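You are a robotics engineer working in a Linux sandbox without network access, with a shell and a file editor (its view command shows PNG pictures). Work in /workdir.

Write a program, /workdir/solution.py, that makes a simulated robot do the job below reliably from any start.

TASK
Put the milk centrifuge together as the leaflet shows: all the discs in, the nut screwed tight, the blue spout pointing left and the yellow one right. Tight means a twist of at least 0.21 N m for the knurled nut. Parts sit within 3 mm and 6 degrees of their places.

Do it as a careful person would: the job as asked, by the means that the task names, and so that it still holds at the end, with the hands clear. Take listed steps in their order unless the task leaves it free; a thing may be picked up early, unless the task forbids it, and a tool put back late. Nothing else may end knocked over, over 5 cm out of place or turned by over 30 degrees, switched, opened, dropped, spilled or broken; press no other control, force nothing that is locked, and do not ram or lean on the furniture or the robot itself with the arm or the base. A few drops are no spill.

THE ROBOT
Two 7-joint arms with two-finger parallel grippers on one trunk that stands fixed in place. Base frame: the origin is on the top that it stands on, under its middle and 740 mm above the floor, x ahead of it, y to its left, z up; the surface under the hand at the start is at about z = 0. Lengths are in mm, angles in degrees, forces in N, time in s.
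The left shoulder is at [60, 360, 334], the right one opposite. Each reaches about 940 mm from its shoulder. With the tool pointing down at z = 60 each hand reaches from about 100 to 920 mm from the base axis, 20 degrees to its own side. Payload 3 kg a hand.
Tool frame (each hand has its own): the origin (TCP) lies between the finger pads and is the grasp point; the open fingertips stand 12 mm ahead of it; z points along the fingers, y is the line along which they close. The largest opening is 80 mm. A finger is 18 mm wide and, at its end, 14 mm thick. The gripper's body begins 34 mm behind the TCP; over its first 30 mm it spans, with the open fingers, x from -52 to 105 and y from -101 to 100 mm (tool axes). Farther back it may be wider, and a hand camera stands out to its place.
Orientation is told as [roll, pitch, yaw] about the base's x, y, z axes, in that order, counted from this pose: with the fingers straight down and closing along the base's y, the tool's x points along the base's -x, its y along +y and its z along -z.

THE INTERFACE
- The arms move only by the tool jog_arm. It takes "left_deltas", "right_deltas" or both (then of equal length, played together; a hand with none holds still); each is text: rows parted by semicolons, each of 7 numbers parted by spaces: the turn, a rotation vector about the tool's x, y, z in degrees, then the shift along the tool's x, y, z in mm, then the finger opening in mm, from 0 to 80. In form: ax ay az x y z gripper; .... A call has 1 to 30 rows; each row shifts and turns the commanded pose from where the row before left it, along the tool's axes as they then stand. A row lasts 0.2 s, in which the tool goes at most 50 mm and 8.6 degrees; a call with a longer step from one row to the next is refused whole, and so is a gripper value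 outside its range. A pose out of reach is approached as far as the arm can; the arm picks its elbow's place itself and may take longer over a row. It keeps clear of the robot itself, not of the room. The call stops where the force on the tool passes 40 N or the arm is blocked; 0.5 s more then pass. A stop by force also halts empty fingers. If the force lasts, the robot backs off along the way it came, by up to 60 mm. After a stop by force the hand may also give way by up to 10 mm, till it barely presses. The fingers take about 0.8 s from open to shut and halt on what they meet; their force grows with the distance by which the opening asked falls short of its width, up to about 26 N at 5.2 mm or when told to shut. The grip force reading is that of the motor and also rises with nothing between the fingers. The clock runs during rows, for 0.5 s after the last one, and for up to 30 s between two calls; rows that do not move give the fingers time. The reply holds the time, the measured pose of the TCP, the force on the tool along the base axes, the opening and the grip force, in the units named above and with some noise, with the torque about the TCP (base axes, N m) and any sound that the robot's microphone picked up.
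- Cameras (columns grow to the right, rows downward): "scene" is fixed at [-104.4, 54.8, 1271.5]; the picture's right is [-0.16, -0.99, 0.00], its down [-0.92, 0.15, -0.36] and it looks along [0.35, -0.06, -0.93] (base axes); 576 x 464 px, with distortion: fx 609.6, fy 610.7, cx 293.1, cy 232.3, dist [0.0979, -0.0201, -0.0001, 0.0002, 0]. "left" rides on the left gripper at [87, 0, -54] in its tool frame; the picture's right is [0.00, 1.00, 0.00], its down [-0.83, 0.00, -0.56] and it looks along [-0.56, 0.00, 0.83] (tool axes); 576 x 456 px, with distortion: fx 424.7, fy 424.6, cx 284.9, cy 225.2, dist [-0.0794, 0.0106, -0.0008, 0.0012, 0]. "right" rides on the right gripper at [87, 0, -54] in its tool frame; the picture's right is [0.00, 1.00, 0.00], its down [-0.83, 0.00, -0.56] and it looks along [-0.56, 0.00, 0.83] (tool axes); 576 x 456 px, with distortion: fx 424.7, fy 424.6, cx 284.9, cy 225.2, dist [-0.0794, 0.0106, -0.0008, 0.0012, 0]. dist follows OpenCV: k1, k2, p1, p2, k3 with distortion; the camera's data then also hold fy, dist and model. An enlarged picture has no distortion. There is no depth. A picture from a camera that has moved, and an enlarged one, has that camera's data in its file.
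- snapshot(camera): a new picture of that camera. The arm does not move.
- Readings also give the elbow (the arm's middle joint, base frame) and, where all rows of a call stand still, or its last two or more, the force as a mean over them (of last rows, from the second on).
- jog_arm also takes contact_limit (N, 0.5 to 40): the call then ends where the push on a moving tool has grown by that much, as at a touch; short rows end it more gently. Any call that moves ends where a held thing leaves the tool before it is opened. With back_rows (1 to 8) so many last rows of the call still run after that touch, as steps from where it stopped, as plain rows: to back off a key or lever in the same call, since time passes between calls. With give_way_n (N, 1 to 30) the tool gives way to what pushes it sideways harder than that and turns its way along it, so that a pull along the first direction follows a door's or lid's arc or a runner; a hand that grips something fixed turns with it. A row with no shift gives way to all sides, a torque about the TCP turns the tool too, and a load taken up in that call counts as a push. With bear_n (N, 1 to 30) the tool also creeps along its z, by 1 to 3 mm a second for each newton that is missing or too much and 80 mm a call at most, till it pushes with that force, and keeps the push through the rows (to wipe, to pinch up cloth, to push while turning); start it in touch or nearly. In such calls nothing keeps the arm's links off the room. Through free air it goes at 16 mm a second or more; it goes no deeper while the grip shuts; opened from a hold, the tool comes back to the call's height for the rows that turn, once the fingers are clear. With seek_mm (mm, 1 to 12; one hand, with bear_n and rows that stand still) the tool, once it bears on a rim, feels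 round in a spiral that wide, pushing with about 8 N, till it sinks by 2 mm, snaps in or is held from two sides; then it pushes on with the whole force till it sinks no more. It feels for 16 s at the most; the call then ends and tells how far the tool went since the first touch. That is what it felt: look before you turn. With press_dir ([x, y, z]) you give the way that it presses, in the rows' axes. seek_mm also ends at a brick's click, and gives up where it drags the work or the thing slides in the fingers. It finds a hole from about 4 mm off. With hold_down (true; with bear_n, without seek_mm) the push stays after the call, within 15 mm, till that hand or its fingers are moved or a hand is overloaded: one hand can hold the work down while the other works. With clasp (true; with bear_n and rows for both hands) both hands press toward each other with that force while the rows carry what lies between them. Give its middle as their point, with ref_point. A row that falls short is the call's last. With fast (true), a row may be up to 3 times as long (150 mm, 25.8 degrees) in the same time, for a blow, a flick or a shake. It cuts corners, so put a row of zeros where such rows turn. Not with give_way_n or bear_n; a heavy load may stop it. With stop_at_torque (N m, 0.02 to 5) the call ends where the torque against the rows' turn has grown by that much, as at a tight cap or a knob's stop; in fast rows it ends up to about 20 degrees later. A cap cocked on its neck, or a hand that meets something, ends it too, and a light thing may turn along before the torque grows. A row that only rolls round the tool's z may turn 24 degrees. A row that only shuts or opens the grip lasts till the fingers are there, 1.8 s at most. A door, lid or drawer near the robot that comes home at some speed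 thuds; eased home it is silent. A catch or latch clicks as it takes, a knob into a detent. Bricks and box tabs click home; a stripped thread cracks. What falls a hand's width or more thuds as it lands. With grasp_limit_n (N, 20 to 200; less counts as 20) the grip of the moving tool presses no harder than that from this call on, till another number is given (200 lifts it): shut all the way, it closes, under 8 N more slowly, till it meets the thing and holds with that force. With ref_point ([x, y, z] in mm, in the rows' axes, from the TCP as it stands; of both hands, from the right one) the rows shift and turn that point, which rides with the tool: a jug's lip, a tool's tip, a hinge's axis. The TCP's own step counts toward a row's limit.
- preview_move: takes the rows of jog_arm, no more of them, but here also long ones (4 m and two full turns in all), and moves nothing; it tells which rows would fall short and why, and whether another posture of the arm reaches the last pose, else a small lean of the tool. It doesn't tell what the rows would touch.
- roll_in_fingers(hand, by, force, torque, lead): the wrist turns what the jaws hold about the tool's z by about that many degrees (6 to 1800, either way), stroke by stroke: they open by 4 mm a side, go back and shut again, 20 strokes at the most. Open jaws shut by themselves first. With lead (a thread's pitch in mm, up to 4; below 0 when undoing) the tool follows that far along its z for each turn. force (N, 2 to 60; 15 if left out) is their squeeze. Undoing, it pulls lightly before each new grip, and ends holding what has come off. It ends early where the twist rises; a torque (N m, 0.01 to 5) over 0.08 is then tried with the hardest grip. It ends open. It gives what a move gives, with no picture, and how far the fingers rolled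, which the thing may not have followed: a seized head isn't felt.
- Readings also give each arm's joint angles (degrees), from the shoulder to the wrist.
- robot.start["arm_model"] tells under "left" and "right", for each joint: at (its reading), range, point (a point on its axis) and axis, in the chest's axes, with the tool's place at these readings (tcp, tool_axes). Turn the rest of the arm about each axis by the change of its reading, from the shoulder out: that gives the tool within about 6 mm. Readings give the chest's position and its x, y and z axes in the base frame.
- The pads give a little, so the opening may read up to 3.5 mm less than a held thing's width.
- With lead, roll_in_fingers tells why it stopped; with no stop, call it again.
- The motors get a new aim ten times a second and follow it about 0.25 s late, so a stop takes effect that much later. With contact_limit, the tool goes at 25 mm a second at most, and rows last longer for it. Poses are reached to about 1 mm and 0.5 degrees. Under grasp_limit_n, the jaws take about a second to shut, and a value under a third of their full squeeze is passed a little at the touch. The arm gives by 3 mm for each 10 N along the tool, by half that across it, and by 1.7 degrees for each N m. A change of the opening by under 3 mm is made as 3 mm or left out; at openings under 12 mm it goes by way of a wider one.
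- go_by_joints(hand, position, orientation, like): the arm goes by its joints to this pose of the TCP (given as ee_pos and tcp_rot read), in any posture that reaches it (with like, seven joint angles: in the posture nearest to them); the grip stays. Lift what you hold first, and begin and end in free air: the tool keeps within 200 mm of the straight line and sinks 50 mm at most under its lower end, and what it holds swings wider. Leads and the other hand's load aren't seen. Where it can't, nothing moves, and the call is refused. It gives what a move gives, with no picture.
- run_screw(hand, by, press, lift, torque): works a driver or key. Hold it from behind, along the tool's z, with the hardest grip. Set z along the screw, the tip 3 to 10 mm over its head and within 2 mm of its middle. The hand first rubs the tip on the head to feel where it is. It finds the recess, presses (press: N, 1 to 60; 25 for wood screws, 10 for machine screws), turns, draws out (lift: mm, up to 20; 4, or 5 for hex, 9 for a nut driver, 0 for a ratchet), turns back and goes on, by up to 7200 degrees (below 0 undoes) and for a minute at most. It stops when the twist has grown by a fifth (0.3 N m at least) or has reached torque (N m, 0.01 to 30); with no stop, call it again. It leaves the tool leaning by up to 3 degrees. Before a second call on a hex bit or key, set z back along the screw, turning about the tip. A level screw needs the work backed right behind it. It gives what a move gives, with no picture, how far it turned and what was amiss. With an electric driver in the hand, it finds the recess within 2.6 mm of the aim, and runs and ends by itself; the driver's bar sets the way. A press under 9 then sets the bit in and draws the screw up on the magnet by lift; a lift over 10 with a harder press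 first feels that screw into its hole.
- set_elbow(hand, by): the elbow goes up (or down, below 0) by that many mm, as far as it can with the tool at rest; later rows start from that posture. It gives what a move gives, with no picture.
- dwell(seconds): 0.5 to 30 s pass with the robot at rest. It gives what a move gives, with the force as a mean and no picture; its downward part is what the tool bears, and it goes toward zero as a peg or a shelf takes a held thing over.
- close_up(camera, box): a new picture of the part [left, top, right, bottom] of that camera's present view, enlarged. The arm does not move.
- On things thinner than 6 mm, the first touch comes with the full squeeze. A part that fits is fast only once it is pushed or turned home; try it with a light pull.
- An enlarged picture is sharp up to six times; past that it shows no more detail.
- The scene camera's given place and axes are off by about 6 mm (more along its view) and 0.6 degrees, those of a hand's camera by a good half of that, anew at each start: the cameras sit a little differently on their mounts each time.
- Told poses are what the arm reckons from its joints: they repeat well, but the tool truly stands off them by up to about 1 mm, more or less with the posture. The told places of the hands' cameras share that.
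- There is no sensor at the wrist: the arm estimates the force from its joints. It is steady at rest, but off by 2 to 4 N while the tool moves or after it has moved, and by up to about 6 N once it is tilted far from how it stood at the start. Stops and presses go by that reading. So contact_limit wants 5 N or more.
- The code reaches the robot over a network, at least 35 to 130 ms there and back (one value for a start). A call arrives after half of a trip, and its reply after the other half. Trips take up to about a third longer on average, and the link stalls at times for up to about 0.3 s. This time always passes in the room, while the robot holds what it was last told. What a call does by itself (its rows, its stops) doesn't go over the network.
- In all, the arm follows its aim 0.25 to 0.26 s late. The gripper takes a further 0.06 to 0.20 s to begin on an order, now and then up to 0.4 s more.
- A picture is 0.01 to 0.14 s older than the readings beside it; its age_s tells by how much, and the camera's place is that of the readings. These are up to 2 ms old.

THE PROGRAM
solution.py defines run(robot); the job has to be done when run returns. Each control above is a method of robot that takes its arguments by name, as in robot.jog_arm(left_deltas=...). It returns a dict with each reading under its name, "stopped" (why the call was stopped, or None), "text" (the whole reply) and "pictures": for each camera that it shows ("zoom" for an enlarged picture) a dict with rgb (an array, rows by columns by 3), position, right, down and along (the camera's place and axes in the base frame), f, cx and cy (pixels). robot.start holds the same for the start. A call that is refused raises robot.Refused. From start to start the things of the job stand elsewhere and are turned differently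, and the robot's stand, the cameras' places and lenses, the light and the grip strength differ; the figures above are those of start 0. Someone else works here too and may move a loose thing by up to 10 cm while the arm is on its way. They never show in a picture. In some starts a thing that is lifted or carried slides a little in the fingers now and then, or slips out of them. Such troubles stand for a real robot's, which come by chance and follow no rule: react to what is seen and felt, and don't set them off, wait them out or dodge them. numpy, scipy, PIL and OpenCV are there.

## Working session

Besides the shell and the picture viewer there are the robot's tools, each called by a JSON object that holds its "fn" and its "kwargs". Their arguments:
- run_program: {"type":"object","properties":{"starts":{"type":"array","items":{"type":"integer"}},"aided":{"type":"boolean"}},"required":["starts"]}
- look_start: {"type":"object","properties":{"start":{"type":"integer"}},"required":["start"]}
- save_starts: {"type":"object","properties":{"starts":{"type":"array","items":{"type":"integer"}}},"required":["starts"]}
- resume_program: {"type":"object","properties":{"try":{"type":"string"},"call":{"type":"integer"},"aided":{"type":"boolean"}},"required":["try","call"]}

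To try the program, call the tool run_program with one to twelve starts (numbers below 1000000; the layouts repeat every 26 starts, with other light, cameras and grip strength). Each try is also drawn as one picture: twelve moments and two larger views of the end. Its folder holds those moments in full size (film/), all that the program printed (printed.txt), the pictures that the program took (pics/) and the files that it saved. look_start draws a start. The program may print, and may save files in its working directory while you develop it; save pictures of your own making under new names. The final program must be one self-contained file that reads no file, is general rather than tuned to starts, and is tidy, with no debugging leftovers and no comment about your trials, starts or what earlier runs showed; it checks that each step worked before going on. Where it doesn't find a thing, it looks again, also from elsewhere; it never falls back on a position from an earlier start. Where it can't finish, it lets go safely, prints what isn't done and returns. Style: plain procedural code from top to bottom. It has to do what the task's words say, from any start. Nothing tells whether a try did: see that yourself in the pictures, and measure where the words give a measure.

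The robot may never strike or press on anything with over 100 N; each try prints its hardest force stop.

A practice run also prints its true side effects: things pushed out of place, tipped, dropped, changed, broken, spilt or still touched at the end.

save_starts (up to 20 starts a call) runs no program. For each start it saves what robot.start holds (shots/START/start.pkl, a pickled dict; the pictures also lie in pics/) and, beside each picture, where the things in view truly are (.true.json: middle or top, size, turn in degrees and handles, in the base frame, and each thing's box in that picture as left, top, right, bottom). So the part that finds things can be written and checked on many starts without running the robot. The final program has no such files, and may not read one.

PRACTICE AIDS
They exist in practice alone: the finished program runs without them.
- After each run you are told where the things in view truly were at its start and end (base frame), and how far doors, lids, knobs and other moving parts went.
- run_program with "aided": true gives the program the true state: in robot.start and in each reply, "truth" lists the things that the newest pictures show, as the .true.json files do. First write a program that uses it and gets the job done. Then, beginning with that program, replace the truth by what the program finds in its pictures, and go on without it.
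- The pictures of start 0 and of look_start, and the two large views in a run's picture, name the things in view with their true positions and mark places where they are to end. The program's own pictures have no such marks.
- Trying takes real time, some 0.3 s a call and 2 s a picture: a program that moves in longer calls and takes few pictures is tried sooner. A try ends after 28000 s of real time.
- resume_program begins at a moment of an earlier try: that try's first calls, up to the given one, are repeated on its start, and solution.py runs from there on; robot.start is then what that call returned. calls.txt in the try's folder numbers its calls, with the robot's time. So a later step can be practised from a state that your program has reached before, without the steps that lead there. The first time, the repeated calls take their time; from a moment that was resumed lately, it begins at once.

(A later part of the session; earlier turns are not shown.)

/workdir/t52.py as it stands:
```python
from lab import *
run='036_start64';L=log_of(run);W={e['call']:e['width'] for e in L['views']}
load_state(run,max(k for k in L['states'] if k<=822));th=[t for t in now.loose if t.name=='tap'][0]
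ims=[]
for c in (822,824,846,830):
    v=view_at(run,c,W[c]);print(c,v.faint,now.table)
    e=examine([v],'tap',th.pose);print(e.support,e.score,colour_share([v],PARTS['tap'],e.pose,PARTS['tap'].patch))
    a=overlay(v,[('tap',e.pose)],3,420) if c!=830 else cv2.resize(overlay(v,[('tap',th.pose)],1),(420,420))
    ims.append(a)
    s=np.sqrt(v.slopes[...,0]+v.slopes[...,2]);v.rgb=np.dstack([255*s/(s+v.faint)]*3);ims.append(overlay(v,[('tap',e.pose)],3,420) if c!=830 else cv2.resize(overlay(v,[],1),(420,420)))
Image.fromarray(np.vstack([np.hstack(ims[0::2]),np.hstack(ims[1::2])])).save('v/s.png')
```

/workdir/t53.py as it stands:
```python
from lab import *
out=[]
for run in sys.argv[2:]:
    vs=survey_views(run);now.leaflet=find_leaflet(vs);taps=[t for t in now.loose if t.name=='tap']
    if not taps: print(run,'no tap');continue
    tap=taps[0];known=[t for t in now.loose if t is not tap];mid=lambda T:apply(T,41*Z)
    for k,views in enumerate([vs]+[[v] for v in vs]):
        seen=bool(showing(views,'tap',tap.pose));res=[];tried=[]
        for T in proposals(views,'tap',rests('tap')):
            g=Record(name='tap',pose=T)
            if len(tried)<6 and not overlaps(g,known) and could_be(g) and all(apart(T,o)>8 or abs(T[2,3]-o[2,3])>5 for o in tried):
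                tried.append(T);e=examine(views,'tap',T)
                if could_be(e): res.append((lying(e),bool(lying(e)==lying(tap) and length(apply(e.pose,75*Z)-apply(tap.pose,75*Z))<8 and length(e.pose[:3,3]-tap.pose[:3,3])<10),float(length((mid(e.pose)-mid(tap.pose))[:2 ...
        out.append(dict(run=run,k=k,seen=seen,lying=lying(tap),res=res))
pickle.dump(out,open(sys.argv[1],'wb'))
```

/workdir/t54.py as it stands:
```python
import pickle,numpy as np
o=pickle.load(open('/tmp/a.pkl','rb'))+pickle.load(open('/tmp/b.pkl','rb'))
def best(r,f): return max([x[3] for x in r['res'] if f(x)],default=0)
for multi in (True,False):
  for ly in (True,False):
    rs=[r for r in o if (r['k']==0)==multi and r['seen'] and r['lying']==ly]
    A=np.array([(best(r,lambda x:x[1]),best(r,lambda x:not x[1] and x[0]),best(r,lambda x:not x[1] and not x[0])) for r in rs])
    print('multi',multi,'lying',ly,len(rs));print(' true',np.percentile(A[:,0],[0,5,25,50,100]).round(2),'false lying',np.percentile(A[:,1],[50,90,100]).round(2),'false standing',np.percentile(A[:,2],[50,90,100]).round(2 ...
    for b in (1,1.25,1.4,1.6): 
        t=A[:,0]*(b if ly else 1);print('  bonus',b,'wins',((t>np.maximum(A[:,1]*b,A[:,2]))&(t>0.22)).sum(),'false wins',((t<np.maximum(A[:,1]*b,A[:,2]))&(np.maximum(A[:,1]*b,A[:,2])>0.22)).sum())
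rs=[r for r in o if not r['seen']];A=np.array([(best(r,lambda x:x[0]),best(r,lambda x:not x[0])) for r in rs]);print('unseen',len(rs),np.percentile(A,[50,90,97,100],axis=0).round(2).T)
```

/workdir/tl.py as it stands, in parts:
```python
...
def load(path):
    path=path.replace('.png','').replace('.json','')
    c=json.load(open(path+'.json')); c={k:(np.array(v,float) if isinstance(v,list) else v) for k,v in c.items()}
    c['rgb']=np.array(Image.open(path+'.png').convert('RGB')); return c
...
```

```bash
cd /workdir; cat src/i_place.py
```

```text
# ---------------------------------------------------------------- putting in place

def stack_covers():
    return [(PARTS[thing.name], thing.pose) for thing in now.stack[:1] + now.stack[1:][-3:]]


def roll(hand, degrees, step, **options):
    """Rolls the tool about its z; gives why it was stopped, or None."""
    count = int(abs(degrees) / step) + 1
    return play(hand, [[0, 0, degrees / count, 0, 0, 0, now.opening[hand]]] * count, **options)


def turn_nut(hand, free):
    """One stroke, fast for as many degrees as the nut surely runs free.

    Gives how far it went, and whether the nut withstood a tight twist; it is then turned a little more.
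    """
    start = tool(hand)

    def turned():
        return wrap(yaw_of(start) - yaw_of(tool(hand)) - STROKE / 2) + STROKE / 2

    if free > 20:
        jog(hand, raised(start, -1))
        roll(hand, min(free, STROKE), 22, stop_at_torque=2 * TIGHT)
    firm = turned() < STROKE - 40 and bool(roll(hand, STROKE - 15 - turned(), 8, stop_at_torque=TIGHT))
    if firm:
        note('   firm at', turned(), now.reading[hand + '_ft_torque'])
        roll(hand, 15, 4, stop_at_torque=2 * TIGHT)
        note('   then', turned(), now.reading[hand + '_ft_torque'], width(hand))
    return turned(), firm


def start_thread(seat):
    """Turns the held nut onto the spindle until it withstands a light pull."""
    hand = now.held.hand
    for attempt in range(now.retries, now.retries + 3):
        insert(seat, 0.5 * (attempt > 1) * heading(137 * attempt))
        check_grip(look(hand), stack_covers(), True)
        check_nut_level()
        turned, _ = turn_nut(hand, STROKE)
        start = tool(hand)
        play(hand, [[0, 0, 0, 0, 0, -1, 0]] * 5)
        note('pulled', (tool(hand) - start)[2, 3], now.reading[hand + '_force'])
        if tool(hand)[2, 3] < start[2, 3] + 2:
            play(hand, [[0, 0, 0, 0, 0, 1, 0]] * 4)
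            return
        jog(hand, raised(start, 12), 3)
        roll(hand, -turned, 22)
    raise Setback('the nut does not take the thread')


def check_nut_level():
    if tilt_of(DOWN @ now.held.grip[:3, :3]) > 4:
        raise Setback('the nut has tipped in the fingers')


def tighten_nut():
    """Runs the nut down its thread, stroke by stroke, until it is tight.

    The twist's reading is noisy, so two fresh grips in a row must meet the twist at once.
    """
    nut, withstood = now.stack[-1], 0
    hold, span, _ = next(grips(nut, 0))
    ease, q, seat, hand = max([(*placing(hand, 'nut', np.linalg.inv(hold)), hand) for hand in HANDS],
                              key=lambda option: option[0] + 20 * (apart(tool(option[3]), nut.pose) < 150))
    if ease == -np.inf:
        raise Setback('no hand can turn the nut')
    travel(hand, q)
    set_fingers(hand, span + 10)
    reckoned = nut.pose[2, 3] - seat[2, 3]
    for _ in range(22):
        view, guess = look(hand), raised(seat, max(reckoned, 0))
        T, support = locate([view], 'nut', guess, (1, 1, 1.5, 0, 0, 0), stack_covers()[:-1])
        note('nut', T[:3, 3] - seat[:3, 3], support, reckoned)
        remember(view, 'nut', T)
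        seen = max((T if support > 0.15 else guess)[2, 3] - seat[2, 3], 0)
        nut.pose, reckoned = raised(seat, seen), seen if seen > 1.3 else reckoned
        settle(hand, nut.pose @ hold, 0.8)
        set_fingers(hand, 0)
        if abs(width(hand) - span) > 6:
            set_fingers(hand, span + 10)
            lose(now.stack.pop(), 'the nut is not on the spindle')
        turned, firm = turn_nut(hand, (reckoned - 1) * 360 / LEAD)
        set_fingers(hand, span + 10)
        reckoned -= LEAD * turned / 360
        withstood = withstood + 1 if firm and turned < 45 and seen < 2 else 0
        if withstood == 2 or reckoned < -2.5:
            if withstood < 2:
                print('The fingers slip on the seated nut: it is as tight as the hardest grip makes it.')
            nut.pose = seat
            jog(hand, raised(tool(hand), 65), 10)
            return
        roll(hand, -turned, 22)
    raise Setback('the nut does not get tight')


def aim(view, seat):
    """The seat; for the nut, the float and the tap it is moved onto the axis of the part below."""
    held, under = now.held, now.stack[-1]
    covers = [(PARTS[held.name], view.tool @ held.grip)]
    T, support = locate([view], under.name, under.pose, (1, 1, 0.2, 0, 0, 0), covers)
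    note('under', (T - now.machine)[:3, 3], support)
    if held.name in ('nut', 'float', 'tap') and support > 0.2:
        return pose([*T[:2, 3], seat[2, 3]], seat[:3, :3])
    return seat


def insert(seat, miss=0 * Z):
    """Lowers the held part onto its guide by touch; where it catches, it is tried a little aside."""
    held = now.held
    hand, name, how = held.hand, held.name, HANDLING[held.name]

    def at(height):
        return pose(miss) @ raised(seat, height - seat[2, 3]) @ np.linalg.inv(held.grip)

    floor = lowest(name, held.grip, seat)
    top = max(how.entry + 5, floor + 5, 162 if name in ('base', 'hood') else 0)
    home = max(floor, how.entry if name == 'nut' else seat[2, 3])
    for attempt in range(8):
        settle(hand, at(top), 1)
        before, view = tool(hand) @ held.grip, look(hand)
        check_grip(view, stack_covers(), attempt > 0)
        if name == 'nut':
            check_nut_level()
        if attempt == 0:
            seat = aim(view, seat)
        else:
            # A part that has caught is tipped in the fingers, away from the side that it must go to.
            tipped = ((tool(hand) @ held.grip)[:3, 2] - before[:3, 2]) @ tool(hand)[:3, :3] * (1, 4, 0)
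            note('   tipped', np.degrees(tipped))
            if length(tipped) > 0.03 and attempt < 4:
                miss = miss - 1.1 * unit(tool(hand)[:3, :3] @ tipped * (1, 1, 0))
            else:
                miss = 1.5 * heading(137 * attempt)
        settle(hand, at(top), 0.4)
        lower(hand, at(floor), 7 if name == 'nut' else 4)
        T = tool(hand) @ held.grip
        note('lowered', T[:3, 3] - seat[:3, 3], 'home', home - seat[2, 3], now.reading[hand + '_force'])
        beside_hole = name == 'tap' and T[2, 3] < home - 1.5
        if T[2, 3] < home + 3 and not beside_hole:
            return
    raise Setback('the %s does not go in' % name)


def judge(views, name, seat):
    """The pose of a part that was let go over its seat, or None, and whether it sits right."""
    swivel = 3 * bool(PARTS[name].bars)
    T, support = locate(views, name, seat, (2, 2, 3, 2, 2, swivel), stack_covers())
    note('seated', name, (T - seat)[:3, 3], 'tilt', tilt_of(T), 'yaw', wrap(yaw_of(T) - yaw_of(seat)), support)
    remember(views[-1], name, T)
    level, level_support = locate(views, name, seat, (1.5, 1.5, 0.2, 0, 0, swivel), stack_covers())
    note('   level', (level - seat)[:3, 3], level_support)
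    if level_support > (0.5 if name == 'tap' else 0.8) * support:
        T, support = level, level_support
    if support < 0.2:
        return None, False
    askew = abs(wrap(yaw_of(T) - yaw_of(seat))) if 'spout' in name else 0
    return T, apart(T, seat) < 5 and abs(T[2, 3] - seat[2, 3]) < 2.5 and tilt_of(T) < 4 and askew < 3.5


def inspect(hand, name, seat):
    """Judges a part from where the hand is and, if need be, from higher up as well."""
    view = look(hand)
    T, right = judge([view], name, seat)
    if not right:
        jog(hand, raised(tool(hand), 35))
        T, right = judge([view, look(hand)], name, seat)
    return T, right


def look_at_tower(top):
    """Views from all round of the machine and what is on it, up to that height."""
    hand = min(HANDS, key=lambda hand: apart(tool(hand), now.machine))
    set_fingers(hand, 80)
    return look_round(hand, max(top - 150, 0))


def found_in_place(name):
    """Whether a part that was last seen over the machine sits right on it; it is then counted in.

    If it lies askew there, it is counted as a loose thing.
    """
    if name not in missing() or not any(length(hint - now.machine[:2, 3]) < 100 for hint in now.hints):
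        return False
    seat = raised(seat_of(name), 9 if name == 'nut' else 0)
    now.loose.append(Record(name=name, pose=raised(seat, 15)))
    try:
        views = look_at_tower(seat[2, 3] + PARTS[name].height + 15)
    finally:
        now.loose.pop()
    T, right = judge(views, name, seat)
    if T is not None:
        (now.stack if right else now.loose).append(Record(name=name, pose=T))
    return right


def place():
    """Puts the held part in; if it does not sit right, it is taken up and put in again."""
    hand, name = now.held.hand, now.held.name
    ease, q, seat = placing(hand, name, now.held.grip)
    note('place', name, q, ease)
    if ease == -np.inf:
        raise Setback('the %s cannot be put in with this grip' % name)
    travel(hand, q)
    check_grip(look(hand))
    if name == 'nut':
        start_thread(seat)
        now.stack.append(Record(name=name, pose=raised(seat, 8)))
        return release()
    for attempt in range(3):
        held = now.held
        insert(seat)
        release()
        T, right = inspect(hand, name, seat)
        note('RIGHT' if right else 'WRONG')
        if right:
            now.stack.append(Record(name=name, pose=T))
            return
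        now.hints = [seat[:2, 3]]
        if attempt == 2 or T is None or name == 'tap' or T[2, 3] < lowest(name, held.grip, seat) - 1.5:
            break
        if not grasp(Record(name=name, pose=T), hand, held.grip, held.span):
            break
    raise Setback('the %s does not sit right' % name)


def over_tap():
    """Takes a hand over the tap in the tank; gives that hand, the grip and its width."""
    tap, options = now.stack[-1], []
    for hold, span, _ in grips(tap, 0):
        for hand in HANDS:
            ease, q = best_posture(hand, [raised(tap.pose @ hold, 65), tap.pose @ hold], obstacles([tap]))
            options.append((ease + 20 * (apart(tool(hand), tap.pose) < 150), q, hand, hold, span))
    _, q, hand, hold, span = max(options, key=lambda option: option[0])
    travel(hand, q)
    set_fingers(hand, span + 20)
    tap.pose = locate([look(hand)], 'tap', tap.pose, (1.5, 1.5, 0.2, 0, 0, 1), stack_covers()[:-1])[0]
    return hand, np.linalg.inv(hold), span


def press_tap():
    """Pushes the tap home with the shut fingertips, until it is felt to sink no more."""
    hand, grip, _ = over_tap()
    tap, heights = now.stack[-1], []
    on_top = raised(tap.pose @ np.linalg.inv(grip), TAP_HOME - tap.pose[2, 3] + TAP_LENGTH - HANDLING['tap'].tips)
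    set_fingers(hand, 0)
    for _ in range(4):
        settle(hand, raised(on_top, 15))
        jog(hand, raised(on_top, -6), 1.5, contact_limit=6)
        heights.append(tool(hand)[2, 3] - on_top[2, 3])
        note('touch', heights[-1], now.reading[hand + '_force'])
        sunk = len(heights) > 1 and (abs(heights[-1]) < 1 or heights[-2] - heights[-1] < 0.5)
        if not sunk:
            play(hand, still(hand, 6), bear_n=30)
            note('pressed', (tool(hand) - on_top)[:3, 3], now.reading[hand + '_force'], width(hand))
        jog(hand, raised(tool(hand), 50 if sunk else 20))
        if sunk:
            break
    if abs(heights[-1]) > 2.5:
        raise Setback('the tap does not go home')
    tap.pose[2, 3] = TAP_HOME


def centre_tower():
    """The tiers have some play on each other; by the tap, they are drawn onto the machine's axis."""
    tank, tap = now.stack[-2:]
    for attempt in range(3):
        views = look_at_tower(TAP_HOME + TAP_LENGTH)
        T, support = locate(views, 'tank', tank.pose, (1.5, 1.5, 0.5, 0, 0, 0), [(PARTS['tap'], tap.pose)])
        note('tower', len(views), (T - now.machine)[:3, 3], support, [locate([v], 'tank', T, (1.5, 1.5, 0.2, 0, 0, 0), [(PARTS['tap'], tap.pose)])[0][:2, 3] - now.machine[:2, 3] for v in views])
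        if support > 0.2 and apart(T, now.machine) < 1 + 0.5 * attempt:
            return
        if support > 0.2 and attempt < 2:
            hand, grip, span = over_tap()
            if grasp(tap, hand, grip, span):
                tap.pose[:2, 3] += now.machine[:2, 3] - T[:2, 3]
                with suppress(Setback, now.robot.Refused):
                    settle(hand, pose([*(tap.pose - tool(hand) @ now.held.grip)[:2, 3], 0]) @ tool(hand), 0.4)
                release()
    raise Setback('the tank is not seen on the axis of the machine')


# ---------------------------------------------------------------- the whole job

def assemble(name):
    threaded = name == now.stack[-1].name == 'nut'
    if not threaded and not found_in_place(name):
        if name in ('base', 'hood', 'blue spout', 'yellow spout', 'chamber', 'tank'):
            make_room(name)
        fetch(name)
        place()
    if name == 'nut':
        tighten_nut()


def back_off():
    """After a setback: draws the hands up, and puts down what is still held."""
    for hand in HANDS:
        rise = 50 if tool(hand)[2, 3] < 300 else 0
        if now.held and now.held.hand == hand and apart(tool(hand) @ now.held.grip, now.machine) < 20:
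            rise = max(rise, 170 - (tool(hand) @ now.held.grip)[2, 3])
        if rise:
            jog(hand, raised(tool(hand), rise), 8)
    if now.held:
        hand = now.held.hand
        if empty(hand):
            now.held, now.hints = None, [tool(hand)[:2, 3]]
        else:
            put_aside()


def persist(step, *arguments):
    """Does a step, anew after each setback; says whether it came off."""
    for now.retries in range(7):
        try:
            if now.retries:
                back_off()
            step(*arguments)
            return True
        except (Setback, now.robot.Refused) as trouble:
            note('SETBACK', trouble)
            print('Setback: %s.' % trouble)
    return False


def let_go():
    """Sets down what is still held: on a free spot if it can, or else on whatever is below."""
    with suppress(Setback, now.robot.Refused):
        back_off()
    if now.held:
        hand = now.held.hand
        with suppress(now.robot.Refused):
            lower(hand, raised(tool(hand), -(tool(hand) @ now.held.grip)[2, 3]), 5)
            release()


def begin(robot):
    now.robot, now.reading, now.dice = robot, dict(robot.start), np.random.default_rng(0)
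    now.offsets = {hand: np.zeros(3) for hand in HANDS}
    now.limits = np.array(robot.start['arm_model']['right']['range'], float)
    now.mounts = {hand: np.linalg.inv(tool(hand)) @ told_pose(robot.start['pictures'][hand]) for hand in HANDS}
    now.corrections = {hand: np.eye(4) for hand in HANDS}
    now.opening = {hand: 80 for hand in HANDS}
    now.table, now.held, now.retries = {}, None, 0
    now.loose, now.stack, now.hints, now.mistaken = [], [], [], []


def do_the_job():
    """Goes through the steps in their order; gives what is left undone."""
    last_steps = ['pressing the tap home', 'centring the tank']
    if not persist(survey):
        return ORDER + last_steps
    for index, name in enumerate(ORDER):
        if not persist(assemble, name):
            return ORDER[index:] + last_steps
    if not persist(press_tap):
        return last_steps
    if not persist(centre_tower):
        return last_steps[1:]
    return []


def run(robot):
    begin(robot)
    undone = do_the_job()
    if undone:
        let_go()
    for hand in HANDS:
        with suppress(Setback, robot.Refused):
            rest(hand)
    print('Not done: %s.' % ', '.join(undone) if undone else 'The centrifuge is put together.')
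```

```bash
cd /workdir; cat src/z_dev.py lab.py; ls runs; nproc; ls runs/*/log.pkl | wc -l
```

```text
# ---------------------------------------------------------------- development only
import pickle, time, os, traceback
np.set_printoptions(precision=1, suppress=True, linewidth=200)
LOG, SAID, VIEWS = [], [], []
NOTES = open('notes.txt', 'w')
CALLS = [0]
T0 = time.time()


def note(*items):
    if not items or items[0] is None: return
    words = ['%d|%.0f|%.0f' % (CALLS[0], now.reading['time'], time.time() - T0), *['%.2f' % v if isinstance(v, (float, np.floating)) else v for v in items]]
    print(*words, file=NOTES, flush=True)
    if items[0] in ('WRONG', 'SOUND') and len(SAID) < 8:
        SAID.append(1)
        print(*words)


SEEN_KEYS = set()


def note_reply(control, arguments, reply):
    if reply['stopped'] and ('contact_limit' not in arguments or 'passed' in reply['stopped']): note('STOPPED', control, reply['stopped'][:110])
    for line in reply['text'].split('\n'):
        key = line.split(':')[0]
        if key not in now.robot.start and not key.startswith('stopped') and 'stops so far' not in key and control != 'snapshot' and not key.startswith(('left', 'right')): note('SOUND', line[:150])


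def remember(view, name, T):
    LOG.append(dict(call=view.call, camera=view.camera, told=view.told, name=name, pose=T, tool=view.tool, eye=eye_of(view), width=width(view.camera),
                    held=now.held and now.held.name, stack=[(t.name, t.pose) for t in now.stack]))


class Counted:
    def __init__(self, robot):
        self.robot, self.start, self.Refused = robot, robot.start, robot.Refused

    def __getattr__(self, name):
        def counted(**kw):
            reply = getattr(self.robot, name)(**kw)
            CALLS[0] += 1
            return reply
        return counted


plain_look = look


def look(hand):
    view = plain_look(hand)
    view.call = CALLS[0]
    VIEWS.append(dict(call=view.call, camera=hand, width=width(hand), joints=joints(hand), place=view.tool[:3, 3]))
    return view


STATES = {}


def checkpoint():
    state = {k: v for k, v in vars(now).items() if k not in ('robot', 'options')}
    state['reading'] = {k: v for k, v in now.reading.items() if k != 'pictures'}
    STATES[CALLS[0]] = pickle.dumps(state)


plain_assemble, plain_run, plain_press = assemble, run, press_tap


def press_tap():
    checkpoint()
    note('===== press')
    plain_press()


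def assemble(name):
    checkpoint()
    if len(now.stack) == 1: print('missing', missing())
    if len(now.stack) > STOP_AFTER:
        raise SystemExit
    note('=====', name)
    plain_assemble(name)


def run(robot):
    try:
        if RESUME:
            vars(now).update(pickle.loads(RESUME[1]))
            CALLS[0] = RESUME[0]
            now.robot = Counted(robot)
            for name in ORDER[len(now.stack) - 1:]:
                if not persist(assemble, name): raise SystemExit
            persist(press_tap) and persist(centre_tower)
            for hand in HANDS:
                rest(hand)
        else:
            plain_run(Counted(robot))
    except SystemExit:
        pass
    except Exception:
        print(traceback.format_exc()[-400:])
        note(traceback.format_exc())
    pickle.dump(dict(log=LOG, states=STATES, views=VIEWS), open('log.pkl', 'wb'))
"""offline access to logged runs, with all of the sources loaded"""
import pickle,time,sys,json,glob,os
from PIL import Image
import tl
for f in sorted(glob.glob('src/*.py')):
    if 'z_dev' not in f: exec(compile(open(f).read(),f,'exec'))
np.set_printoptions(precision=1,suppress=True,linewidth=190)
def note(*a): pass
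def remember(*a): pass
def eye_of(view): return view.eye if hasattr(view,'eye') else view.told@now.corrections[view.camera]
RUNS={0:'010_start0',**{s:f'015_start{s}' for s in (1,2,3,4)},**{s:f'016_start{s}' for s in range(6,18)}}
import functools
@functools.lru_cache(None)
def log_of(run): return pickle.load(open(f'runs/{run}/log.pkl','rb'))
def load_state(run,call=None):
    st=log_of(run)['states'];vars(now).update(dict(hints=[],mistaken=[],retries=0));vars(now).update(pickle.loads(st[min(st) if call is None else call]));now.offsets={h:np.zeros(3) for h in HANDS};return min(st) if call is None else call
def snaps(run):
    cs=[int(l.split()[0]) for l in open(f'runs/{run}/calls.txt') if 'snapshot' in l]
    fs=sorted(glob.glob(f'runs/{run}/pics/*.png'),key=lambda f:int(f.split('/')[-1].split('_')[0]))[3:]
    return dict(zip(cs[::-1],fs[::-1]))
def view_at(run,call,w=80,S=None):
    f=(S or snaps(run))[call];h=f.split('_')[-1][:-4];now.reading[h+'_width']=w
    pic=tl.load(f);pl=[e['place'] for e in log_of(run).get('views',[]) if e['call']==call and 'place' in e]
    now.reading[h+'_ee_pos']=pl[0] if pl else (told_pose(pic)@np.linalg.inv(now.mounts[h]))[:3,3]
    v=view_of(h,pic);v.eye=v.told@now.corrections[h];v.call=call;return v
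def survey_views(run):
    c=load_state(run);S=snaps(run);vs=[view_at(run,k,80,S) for k in sorted(S) if k<=c]
    return [v for v in vs if v.told[2,3]>500][1:]
def overlay(view,items,scale=1,crop=None,covers=(),colour=(255,0,255)):
    im=np.clip(view.rgb,0,255).astype(np.uint8)
    im=cv2.resize(im,None,fx=scale,fy=scale,interpolation=cv2.INTER_CUBIC);ps=[]
    for name,T in items:
        Tc=np.linalg.inv(eye_of(view))@T
        p,n=seen_edges(view,PARTS[name],Tc,covers)
        if not len(p): continue
        for u in (pixels(view,apply(Tc,p))+0.5)*scale-0.5:
            ps.append(u);cv2.circle(im,(int(round(u[0])),int(round(u[1]))),0 if scale>=3 or scale<1 else 1,colour,-1)
    if crop and ps:
        c=(np.min(ps,0)+np.max(ps,0))/2;x0=int(np.clip(c[0]-crop/2,0,im.shape[1]-crop));y0=int(np.clip(c[1]-crop/2,0,im.shape[0]-crop));im=im[y0:y0+crop,x0:x0+crop]
    return np.ascontiguousarray(im)
002_start0
003_start0
004_start0
005_start0
006_start0
007_start0
008_start0
008_start5
008_start7
009_start0
010_start0
011_start0
012_start0
013_start0
014_start0
015_start1
015_start2
015_start3
015_start4
016_start10
016_start11
016_start12
016_start13
016_start14
016_start15
016_start16
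016_start17
016_start6
016_start7
016_start8
016_start9
017_start2
018_start2
019_start2
020_start0
020_start4
021_start1
022_start10
022_start11
022_start12
023_start12
023_start9
024_start13
024_start3
024_start7
025_start0
025_start14
025_start15
025_start16
025_start17
025_start18
025_start19
025_start2
025_start4
025_start5
025_start6
025_start8
026_start0
027_start0
028_start0
029_start0
030_start0
031_start0
031_start15
031_start19
031_start6
032_start27
032_start35
032_start36
032_start37
033_start27
033_start35
033_start36
033_start37
034_start19
035_start28
035_start31
035_start38
035_start45
036_start29
036_start30
036_start32
036_start33
036_start34
036_start39
036_start40
036_start42
036_start44
036_start62
036_start64
036_start71
2
76
```

```bash
cd /workdir; cat /tmp/bash_jobs.1000/ccbf876175ab/cmd* 2>/dev/null | tail -22; ls /tmp/bash_jobs.1000/ccbf876175ab/; for r in runs/02[4-9]* runs/03*; do [ -f $r/log.pkl ] || echo nolog $r; done
```

```text
pid
rc
stderr
stdout
waiter
nolog runs/025_start6
nolog runs/032_start27
nolog runs/032_start35
nolog runs/032_start36
nolog runs/032_start37
```

```bash
cd /workdir; (OMP_NUM_THREADS=1 python3 t53.py /tmp/a.pkl 025_start0 025_start14 025_start15 025_start16 025_start17 025_start18 025_start19 025_start2 025_start4 025_start5 025_start8 031_start6 024_start13 > /tmp/a.txt 2>&1 &
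OMP_NUM_THREADS=1 python3 t53.py /tmp/b.pkl 036_start29 036_start30 036_start32 036_start33 036_start34 036_start39 036_start40 036_start42 036_start44 036_start62 036_start64 036_start71 > /tmp/b.txt 2>&1; wait); cat /tmp/a.txt /tmp/b.txt; python3 t54.py; cat t52.py
```

```text
Still running in the background as job /tmp/bash_jobs.1000/03d40dd1b73c (pid 12216).
```

```bash
cd /workdir; cat > t55.py <<'E'
import json,glob,numpy as np
for s in range(20):
    fs=glob.glob(f'shots/{s}/pics/*scene*.true.json')
    if not fs: continue
    d=json.load(open(fs[0]));ts=d if isinstance(d,list) else d.get('things',d)
    if s==0: print(ts[0]);print([t['name'] for t in ts])
    D=np.array([t.get('centre',t.get('middle')) for t in ts if 'disc' in t['name'] and t.get('centre',t.get('middle')) is not None])
    peg=D[D[:,2]>18];tab=D[D[:,2]<18]
    print(s,len(peg),[ (int(p[0]),int(p[1]),int(np.linalg.norm(peg[:,:2]-p[:2],axis=1).min())) for p in tab],peg[:,:2].mean(0).round())
E
python3 t55.py
```

```text
{'name': 'bowl base', 'centre': [509.0, 10.0, 28.0], 'size': [72.0, 72.0, 56.0], 'yaw': 114.0, 'tilt': 0, 'foot_top_z': [0.0, 56.0], 'box': [256, 171, 288, 200]}
['bowl base', 'rubber ring', 'feed cone', 'cone disc', 'cone disc', 'cone disc', 'cone disc', 'cone disc', 'cone disc', 'cone disc', 'brass top disc', 'bowl hood', 'skim milk spout', 'cream spout', 'float chamber', 'red float']
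0 5 [(215, 288, 101), (259, 22, 133), (397, -3, 152)] [348. 215.]
1 7 [(290, 416, 177)] [361. 131.]
2 6 [(249, 401, 110), (391, 55, 139)] [327. 254.]
3 4 [(275, 387, 145), (248, 302, 102), (404, 125, 132), (328, 23, 127)] [333. 230.]
4 7 [(332, 38, 134)] [319. 305.]
5 5 [(294, 185, 201), (378, 365, 117), (408, 172, 263)] [274. 482.]
6 6 [(276, 360, 109)] [408. 302.]
7 6 [(287, 312, 176), (473, 271, 231)] [249.  52.]
8 5 [(219, 391, 150), (194, 282, 101), (415, 108, 140)] [342. 293.]
9 5 [(220, 369, 118), (254, 97, 111), (398, 36, 163)] [348. 265.]
10 5 [(211, 81, 128), (293, -37, 101), (408, -146, 207)] [380. 140.]
11 6 [(299, 194, 125), (448, 167, 180)] [309. 401.]
12 6 [(232, 214, 149), (206, 100, 106)] [354.  63.]
13 5 [(202, 490, 135), (282, 142, 98), (370, 500, 132)] [305. 305.]
14 6 [(355, 499, 177), (483, 390, 141)] [316. 241.]
15 6 [(229, 335, 153), (211, 189, 96)] [354. 163.]
16 5 [(208, 65, 154), (475, 382, 177), (414, 63, 182)] [268. 283.]
17 7 [(194, 488, 151)] [378. 370.]
18 4 [(144, 215, 159), (169, 77, 139), (185, -40, 138), (248, -126, 95)] [310.  58.]
19 7 [(219, 272, 138)] [399. 177.]
```

```bash
cd /workdir; grep -n "=====\|review disc\|plan disc\|measured disc" runs/036_start33/notes.txt | sed -n 1,80p | cut -c1-150; cat t27.py
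```

```text
7:38|54|259 ===== base
29:70|124|360 ===== ring
30:72|127|366    review disc 0.58 1.07
31:72|127|366    review disc 0.68 0.71
34:72|127|366 plan disc left [ 12.4  12.5  -0.2 146.4   1.3  28.9 -19. ] pitch 0 span 58 98.83 21.47
35:76|131|371 measured disc [472.  270.7   3.1] [ 0.4 -0.1 -0.1] tilt 8.44 0.58
36:78|132|373 measured disc [472.4 270.5   3.1] [ 0.4 -0.2  0. ] tilt 8.42 0.63
45:98|158|418    review disc 0.62 0.37
48:98|158|418    review disc 0.61 1.04
68:127|186|475 ===== cone
90:156|219|538 ===== disc
91:158|222|543    review disc 0.66 0.73
92:158|222|543    review disc 0.73 0.50
93:158|222|543    review disc 0.69 0.45
94:158|222|543    review disc 0.65 0.44
96:158|222|543    review disc 0.75 0.38
97:158|222|543 plan disc left [-36.6  50.2  83.7 158.9 -78.8  51.1  71. ] pitch 0 span 58 80.32 6.80
98:164|230|553 measured disc [207.9  49.3  17.2] [ 0.7 -0.9 -1.1] tilt 0.25 0.48
100:166|232|555 measured disc [207.8  49.1  16.8] [ 0.2 -0.4 -1.2] tilt 0.23 0.56
116:189|260|602 ===== disc
117:191|263|606    review disc 0.68 0.56
118:191|263|606    review disc 0.64 0.91
119:191|263|606    review disc 0.72 0.31
120:191|263|606    review disc 0.64 0.52
121:191|263|606    review disc 0.69 0.38
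122:191|263|606 plan disc left [ 18.4  14.3  47.5 149.8 152.1 -22.8  61. ] pitch 0 span 58 71.14 6.80
123:197|271|615 measured disc [202.7 131.5  17.3] [ 0.3 -0.4 -1. ] tilt 0.19 0.48
125:199|272|617 measured disc [203.  131.4  16.8] [-0.1  0.1 -1.2] tilt 0.22 0.55
143:223|301|663 ===== disc
144:228|312|675    review disc 0.60 2.05
145:228|312|675    review disc 0.48 1.18
146:228|312|675    review disc 0.63 1.58
148:228|312|675    review disc 0.60 2.60
149:228|312|675 plan disc right [ 65.   22.4   0.6 128.3  -0.5  29.4  -9. ] pitch 0 span 58 71.33 6.80
150:232|316|680 measured disc [283.8 135.9  18.2] [-0.6 -0.5 -0.1] tilt 0.63 0.39
152:234|317|682 measured disc [283.7 136.2  17.6] [-0.1  0.2 -0.6] tilt 0.32 0.40
168:256|343|721 ===== disc
169:260|351|731    review disc 0.65 0.65
171:260|351|731    review disc 0.76 0.70
172:260|351|731 plan disc left [ 61.1   8.1   7.1 152.4  -3.   19.5  11. ] pitch 0 span 58 93.29 6.80
173:264|356|736 measured disc [212.5 -32.5  17.4] [ 0.9 -1.  -0.9] tilt 0.37 0.49
175:266|357|738 measured disc [212.6 -33.   17. ] [ 0.3 -0.6 -1. ] tilt 0.24 0.51
191:290|382|782 ===== disc
192:292|385|786    review disc 0.73 0.24
194:292|385|786 plan disc left [ 35.8   4.3  16.4 159.3  -4.   16.6  11. ] pitch 0 span 58 86.34 4.72
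195:296|389|791 measured disc [289.7  53.9  17.4] [ 1.  -0.8  1.1] tilt 0.31 0.49
197:298|390|793 measured disc [289.7  53.9  17. ] [ 0.2 -0.2 -1. ] tilt 0.14 0.54
213:319|414|835 ===== disc
215:322|418|840    review disc 0.66 1.27
216:322|418|840 plan disc left [  6.   20.6   2.9 135.7  -2.5  23.8  26. ] pitch 0 span 58 101.85 53.62
217:326|422|845 measured disc [560.2 279.7  -1.1] [ 0.2  0.5 -1.1] tilt 0.30 0.54
219:328|423|847 measured disc [560.4 279.3  -1.1] [ 0.6 -0.3 -0.7] tilt 0.12 0.64
235:352|450|890 ===== disc
236:354|453|894    review disc 0.64 0.28
237:354|453|894 plan disc left [-24.9  13.5  46.1 156.2 148.3 -17.8   6. ] pitch 0 span 58 79.63 14.25
238:360|460|902 measured disc [286.8 312.2  -1.3] [ 0.6  0.  -1. ] tilt 0.26 0.57
240:362|461|904 measured disc [287.1 312.2  -1.2] [-0.   0.3 -0.7] tilt 0.20 0.55
253:375|479|930 ===== disc
255:382|494|946    review disc 0.65 7.23
259:385|501|953 ===== disc
260:388|509|961    review disc 0.67 1.19
261:388|509|961 plan disc left [53.7 50.  -5.1 84.3 -0.4 36.9 21. ] pitch 0 span 58 96.49 24.09
262:392|513|965 measured disc [ 550.7 -204.4    9.9] [-0.6  0.5  9.2] tilt 0.15 0.34
263:394|515|967 measured disc [ 550.5 -204.3    9.8] [-0.2  0.1 -0.1] tilt 0.09 0.36
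270:404|528|979 ===== disc
272:411|542|995    review disc 0.66 0.88
273:411|542|995 plan disc left [52.6 50.6 -3.8 82.3 -0.9 40.1 36. ] pitch 0 span 58 96.45 35.16
274:415|546|999 measured disc [ 550.4 -204.3    9.7] [-0.   0.7  9.2] tilt 0.14 0.35
275:417|548|1000 measured disc [ 550.1 -204.2    9.9] [-0.3  0.1  0.2] tilt 0.09 0.35
323:489|616|1454 ===== disc
324:491|619|1459    review disc 0.60 0.39
325:491|619|1459 plan disc left [ 43.4  34.2   1.6 110.6  -1.6  35.2  31. ] pitch 0 span 58 99.61 59.53
326:495|623|1464 measured disc [496.  -78.7  -0.6] [-4.3  1.4 -0.6] tilt 0.39 0.15
329:496|625|1466 ===== disc
331:503|640|1481    review disc 0.61 0.87
332:503|640|1481 plan disc left [  48.3   32.7   -2.9  115.9   -5.8   24.8 -144. ] pitch 0 span 58 95.85 58.62
333:507|647|1488 measured disc [500.  -79.6   9.3] [-0.7  1.1  9.3] tilt 0.58 0.30
334:509|648|1490 measured disc [500.1 -79.6   9.7] [ 0.1 -0.   0.4] tilt 0.12 0.32
387:592|729|2069 ===== disc
388:594|735|2075    review disc 0.61 0.64
from lab import *
run=sys.argv[1];S=snaps(run);ims=[]
for c in map(int,sys.argv[2:]):
    im=np.array(Image.open(S[c]).convert('RGB'));cv2.putText(im,str(c),(5,20),0,0.7,(255,0,255),2);ims.append(im)
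while len(ims)%3 and len(ims)>2: ims.append(0*ims[0])
Image.fromarray(np.vstack([np.hstack(ims[k:k+3]) for k in range(0,len(ims),3)])).save('v/s.png')
```

```bash
cd /workdir; python3 t27.py 036_start33 191 195; sed -n 1,6p runs/036_start33/notes.txt | cut -c1-400
```

```text
13|18|19 calibrated left 4 [-0.3  1.5 -2.7 -0.2  0.1 -0.   0.4 -0.5] 0.40 [ 309.6 -199.9]
30|42|47 calibrated right 4 [ 0.1 -1.2  4.5  0.1 -0.2  0.   0.2 -0.4] 0.34 [ 310.1 -199.8]
38|54|73 machine yaw 0.50 leaflet [ 608.1 -208.9] -1.31 0.40
38|54|75 wood [247.6  93.3] [157.4 318.7] 3.47
38|54|75 wood [ 544. -400.] [52. 52.] 90.00
38|54|259 found [('disc', 289.0, 55.0, 16.0, 0.61), ('disc', 207.0, 50.0, 18.0, 0.6), ('disc', 286.0, 312.0, -0.0, 0.6), ('disc', 202.0, 132.0, 18.0, 0.56), ('disc', 472.0, 271.0, 3.0, 0.55), ('disc', 284.0, 136.0, 18.0, 0.53), ('brass disc', 294.0, -27.0, 18.0, 0.51), ('ring', 414.0, 290.0, 0.0, 0.47), ('disc', 212.0, -32.0, 18.0, 0.47), ('hood', 513.0, 146.0, 0.0, 0.4), ('tap', 616.0, -735.0, 0.Traceback (most recent call last):
  File "/workdir/t27.py", line 4, in <module>
    im=np.array(Image.open(S[c]).convert('RGB'));cv2.putText(im,str(c),(5,20),0,0.7,(255,0,255),2);ims.append(im)
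                           ~^^^
KeyError: 195
```

View /workdir/v/s.png

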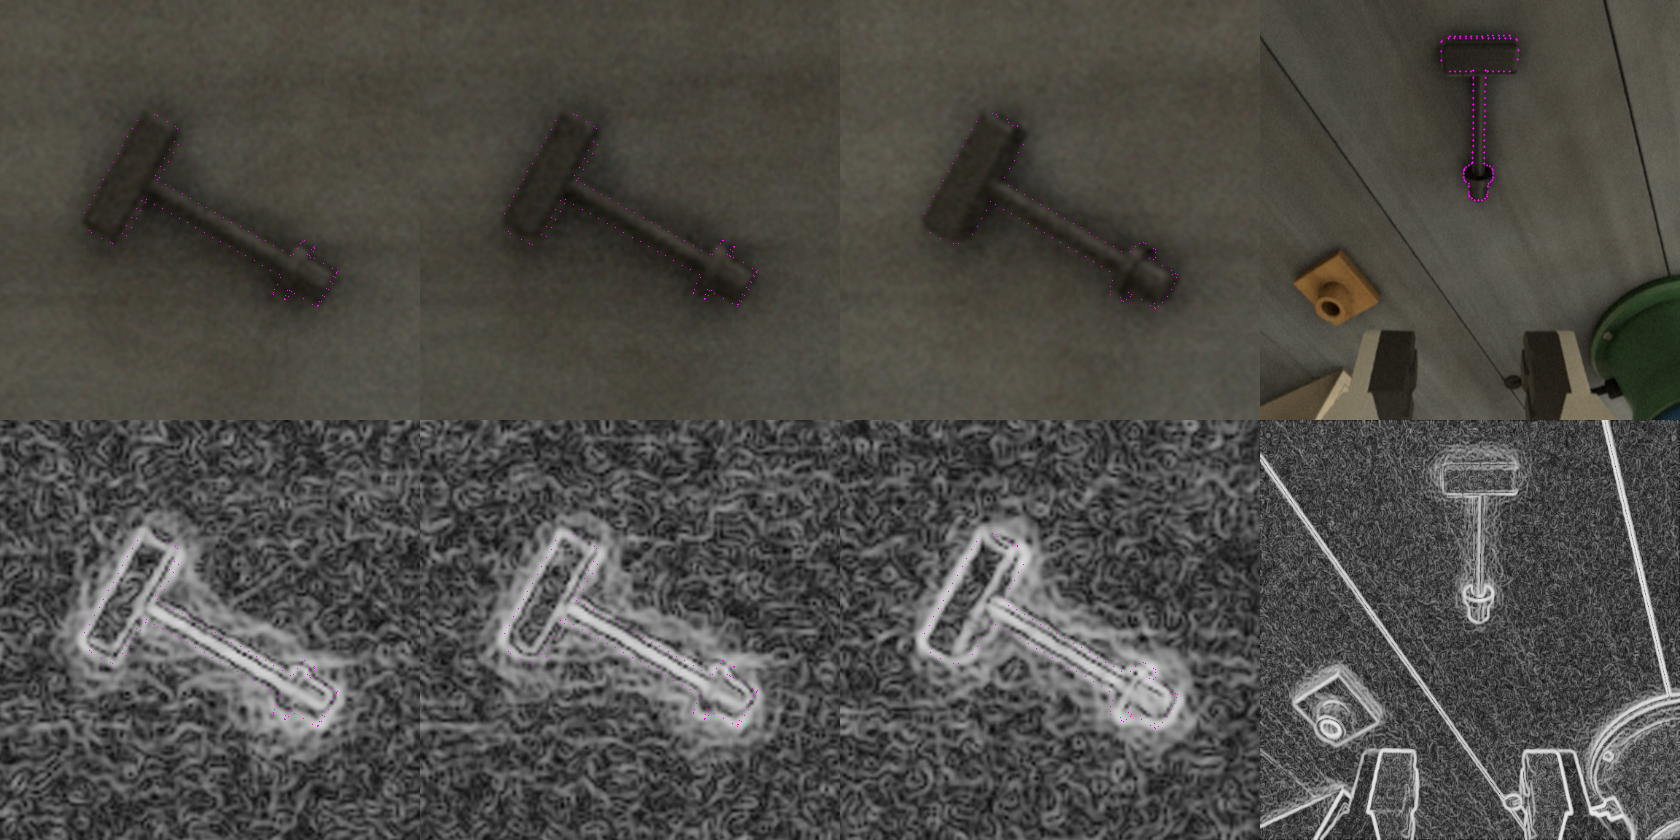

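```bash
cd /workdir; python3 t27.py 036_start33 192 196
```

```text
Traceback (most recent call last):
  File "/workdir/t27.py", line 4, in <module>
    im=np.array(Image.open(S[c]).convert('RGB'));cv2.putText(im,str(c),(5,20),0,0.7,(255,0,255),2);ims.append(im)
                           ~^^^
KeyError: 192
```

View /workdir/v/s.png

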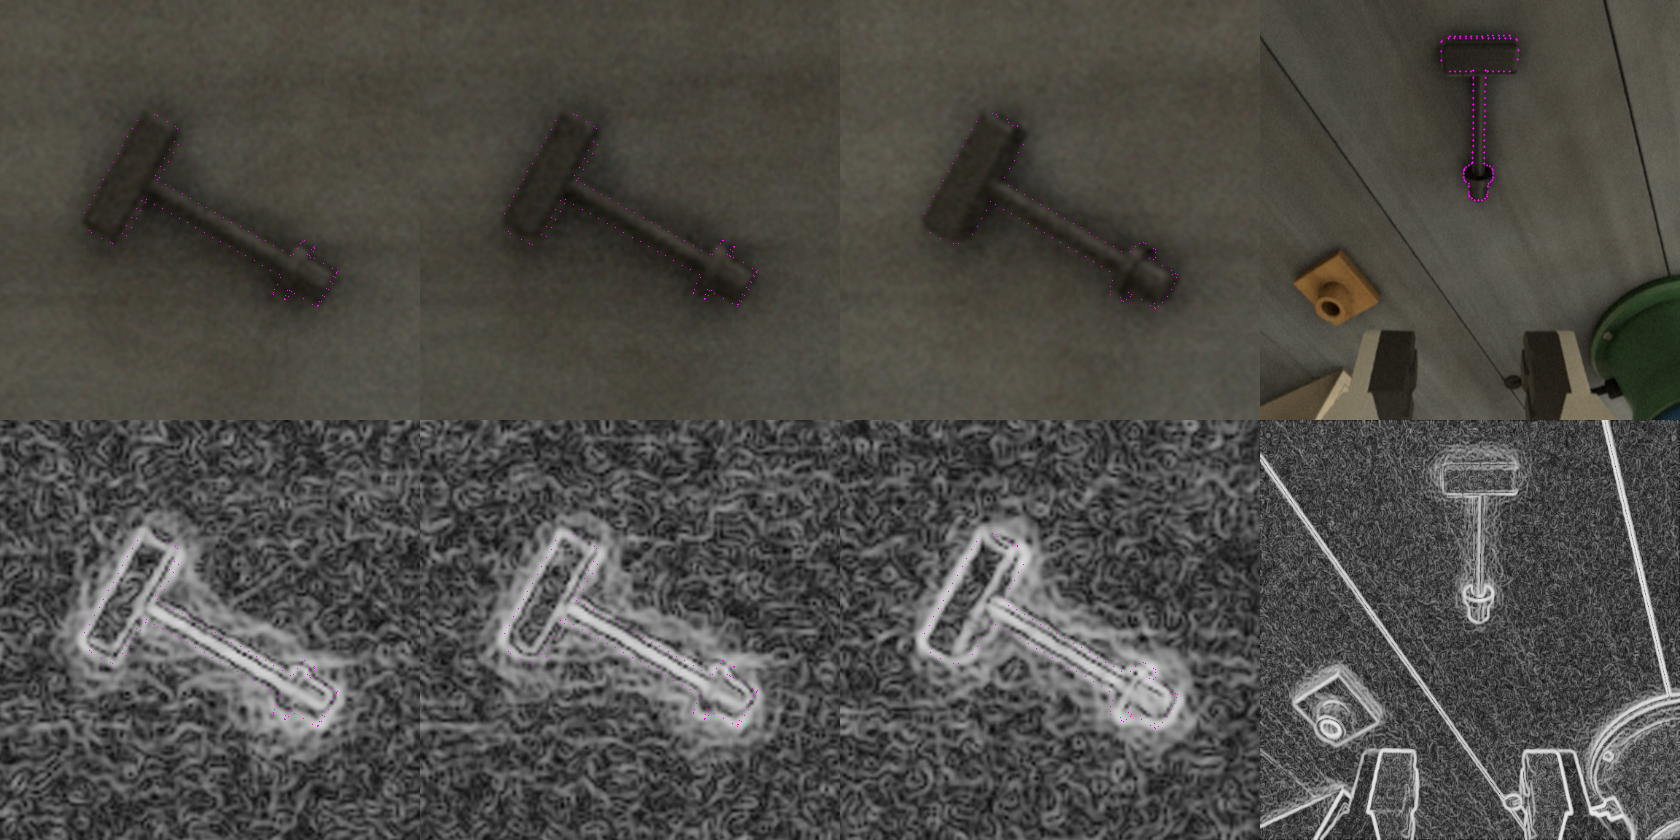

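```bash
cd /workdir; grep -n snapshot runs/036_start33/calls.txt | sed -n 55,75p; ls runs/036_start33/pics | wc -l; grep -c snapshot runs/036_start33/calls.txt; ls runs/036_start33/pics | sort -n | sed -n '1,8p;$p'
```

```text
189:189 260.0 s snapshot
191:191 263.1 s snapshot
197:197 271.4 s snapshot
199:199 272.5 s snapshot
204:204 278.1 s snapshot
207:207 281.1 s snapshot
214:214 291.1 s snapshot
216:216 292.5 s snapshot
223:223 301.4 s snapshot
228:228 312.1 s snapshot
232:232 316.4 s snapshot
234:234 317.5 s snapshot
239:239 323.3 s snapshot
242:242 326.6 s snapshot
244:244 330.4 s snapshot
246:246 331.7 s snapshot
256:256 343.1 s snapshot
260:260 351.4 s snapshot
264:264 355.9 s snapshot
266:266 357.1 s snapshot
271:271 362.7 s snapshot
292
143
000_left.json
000_left.png
000_right.json
000_right.png
000_scene.json
000_scene.png
006_left.json
006_left.png
650_left.png
```

```bash
cd /workdir; rm v/s.png; python3 t27.py 036_start33 292 296 && echo ok
```

```text
ok
```

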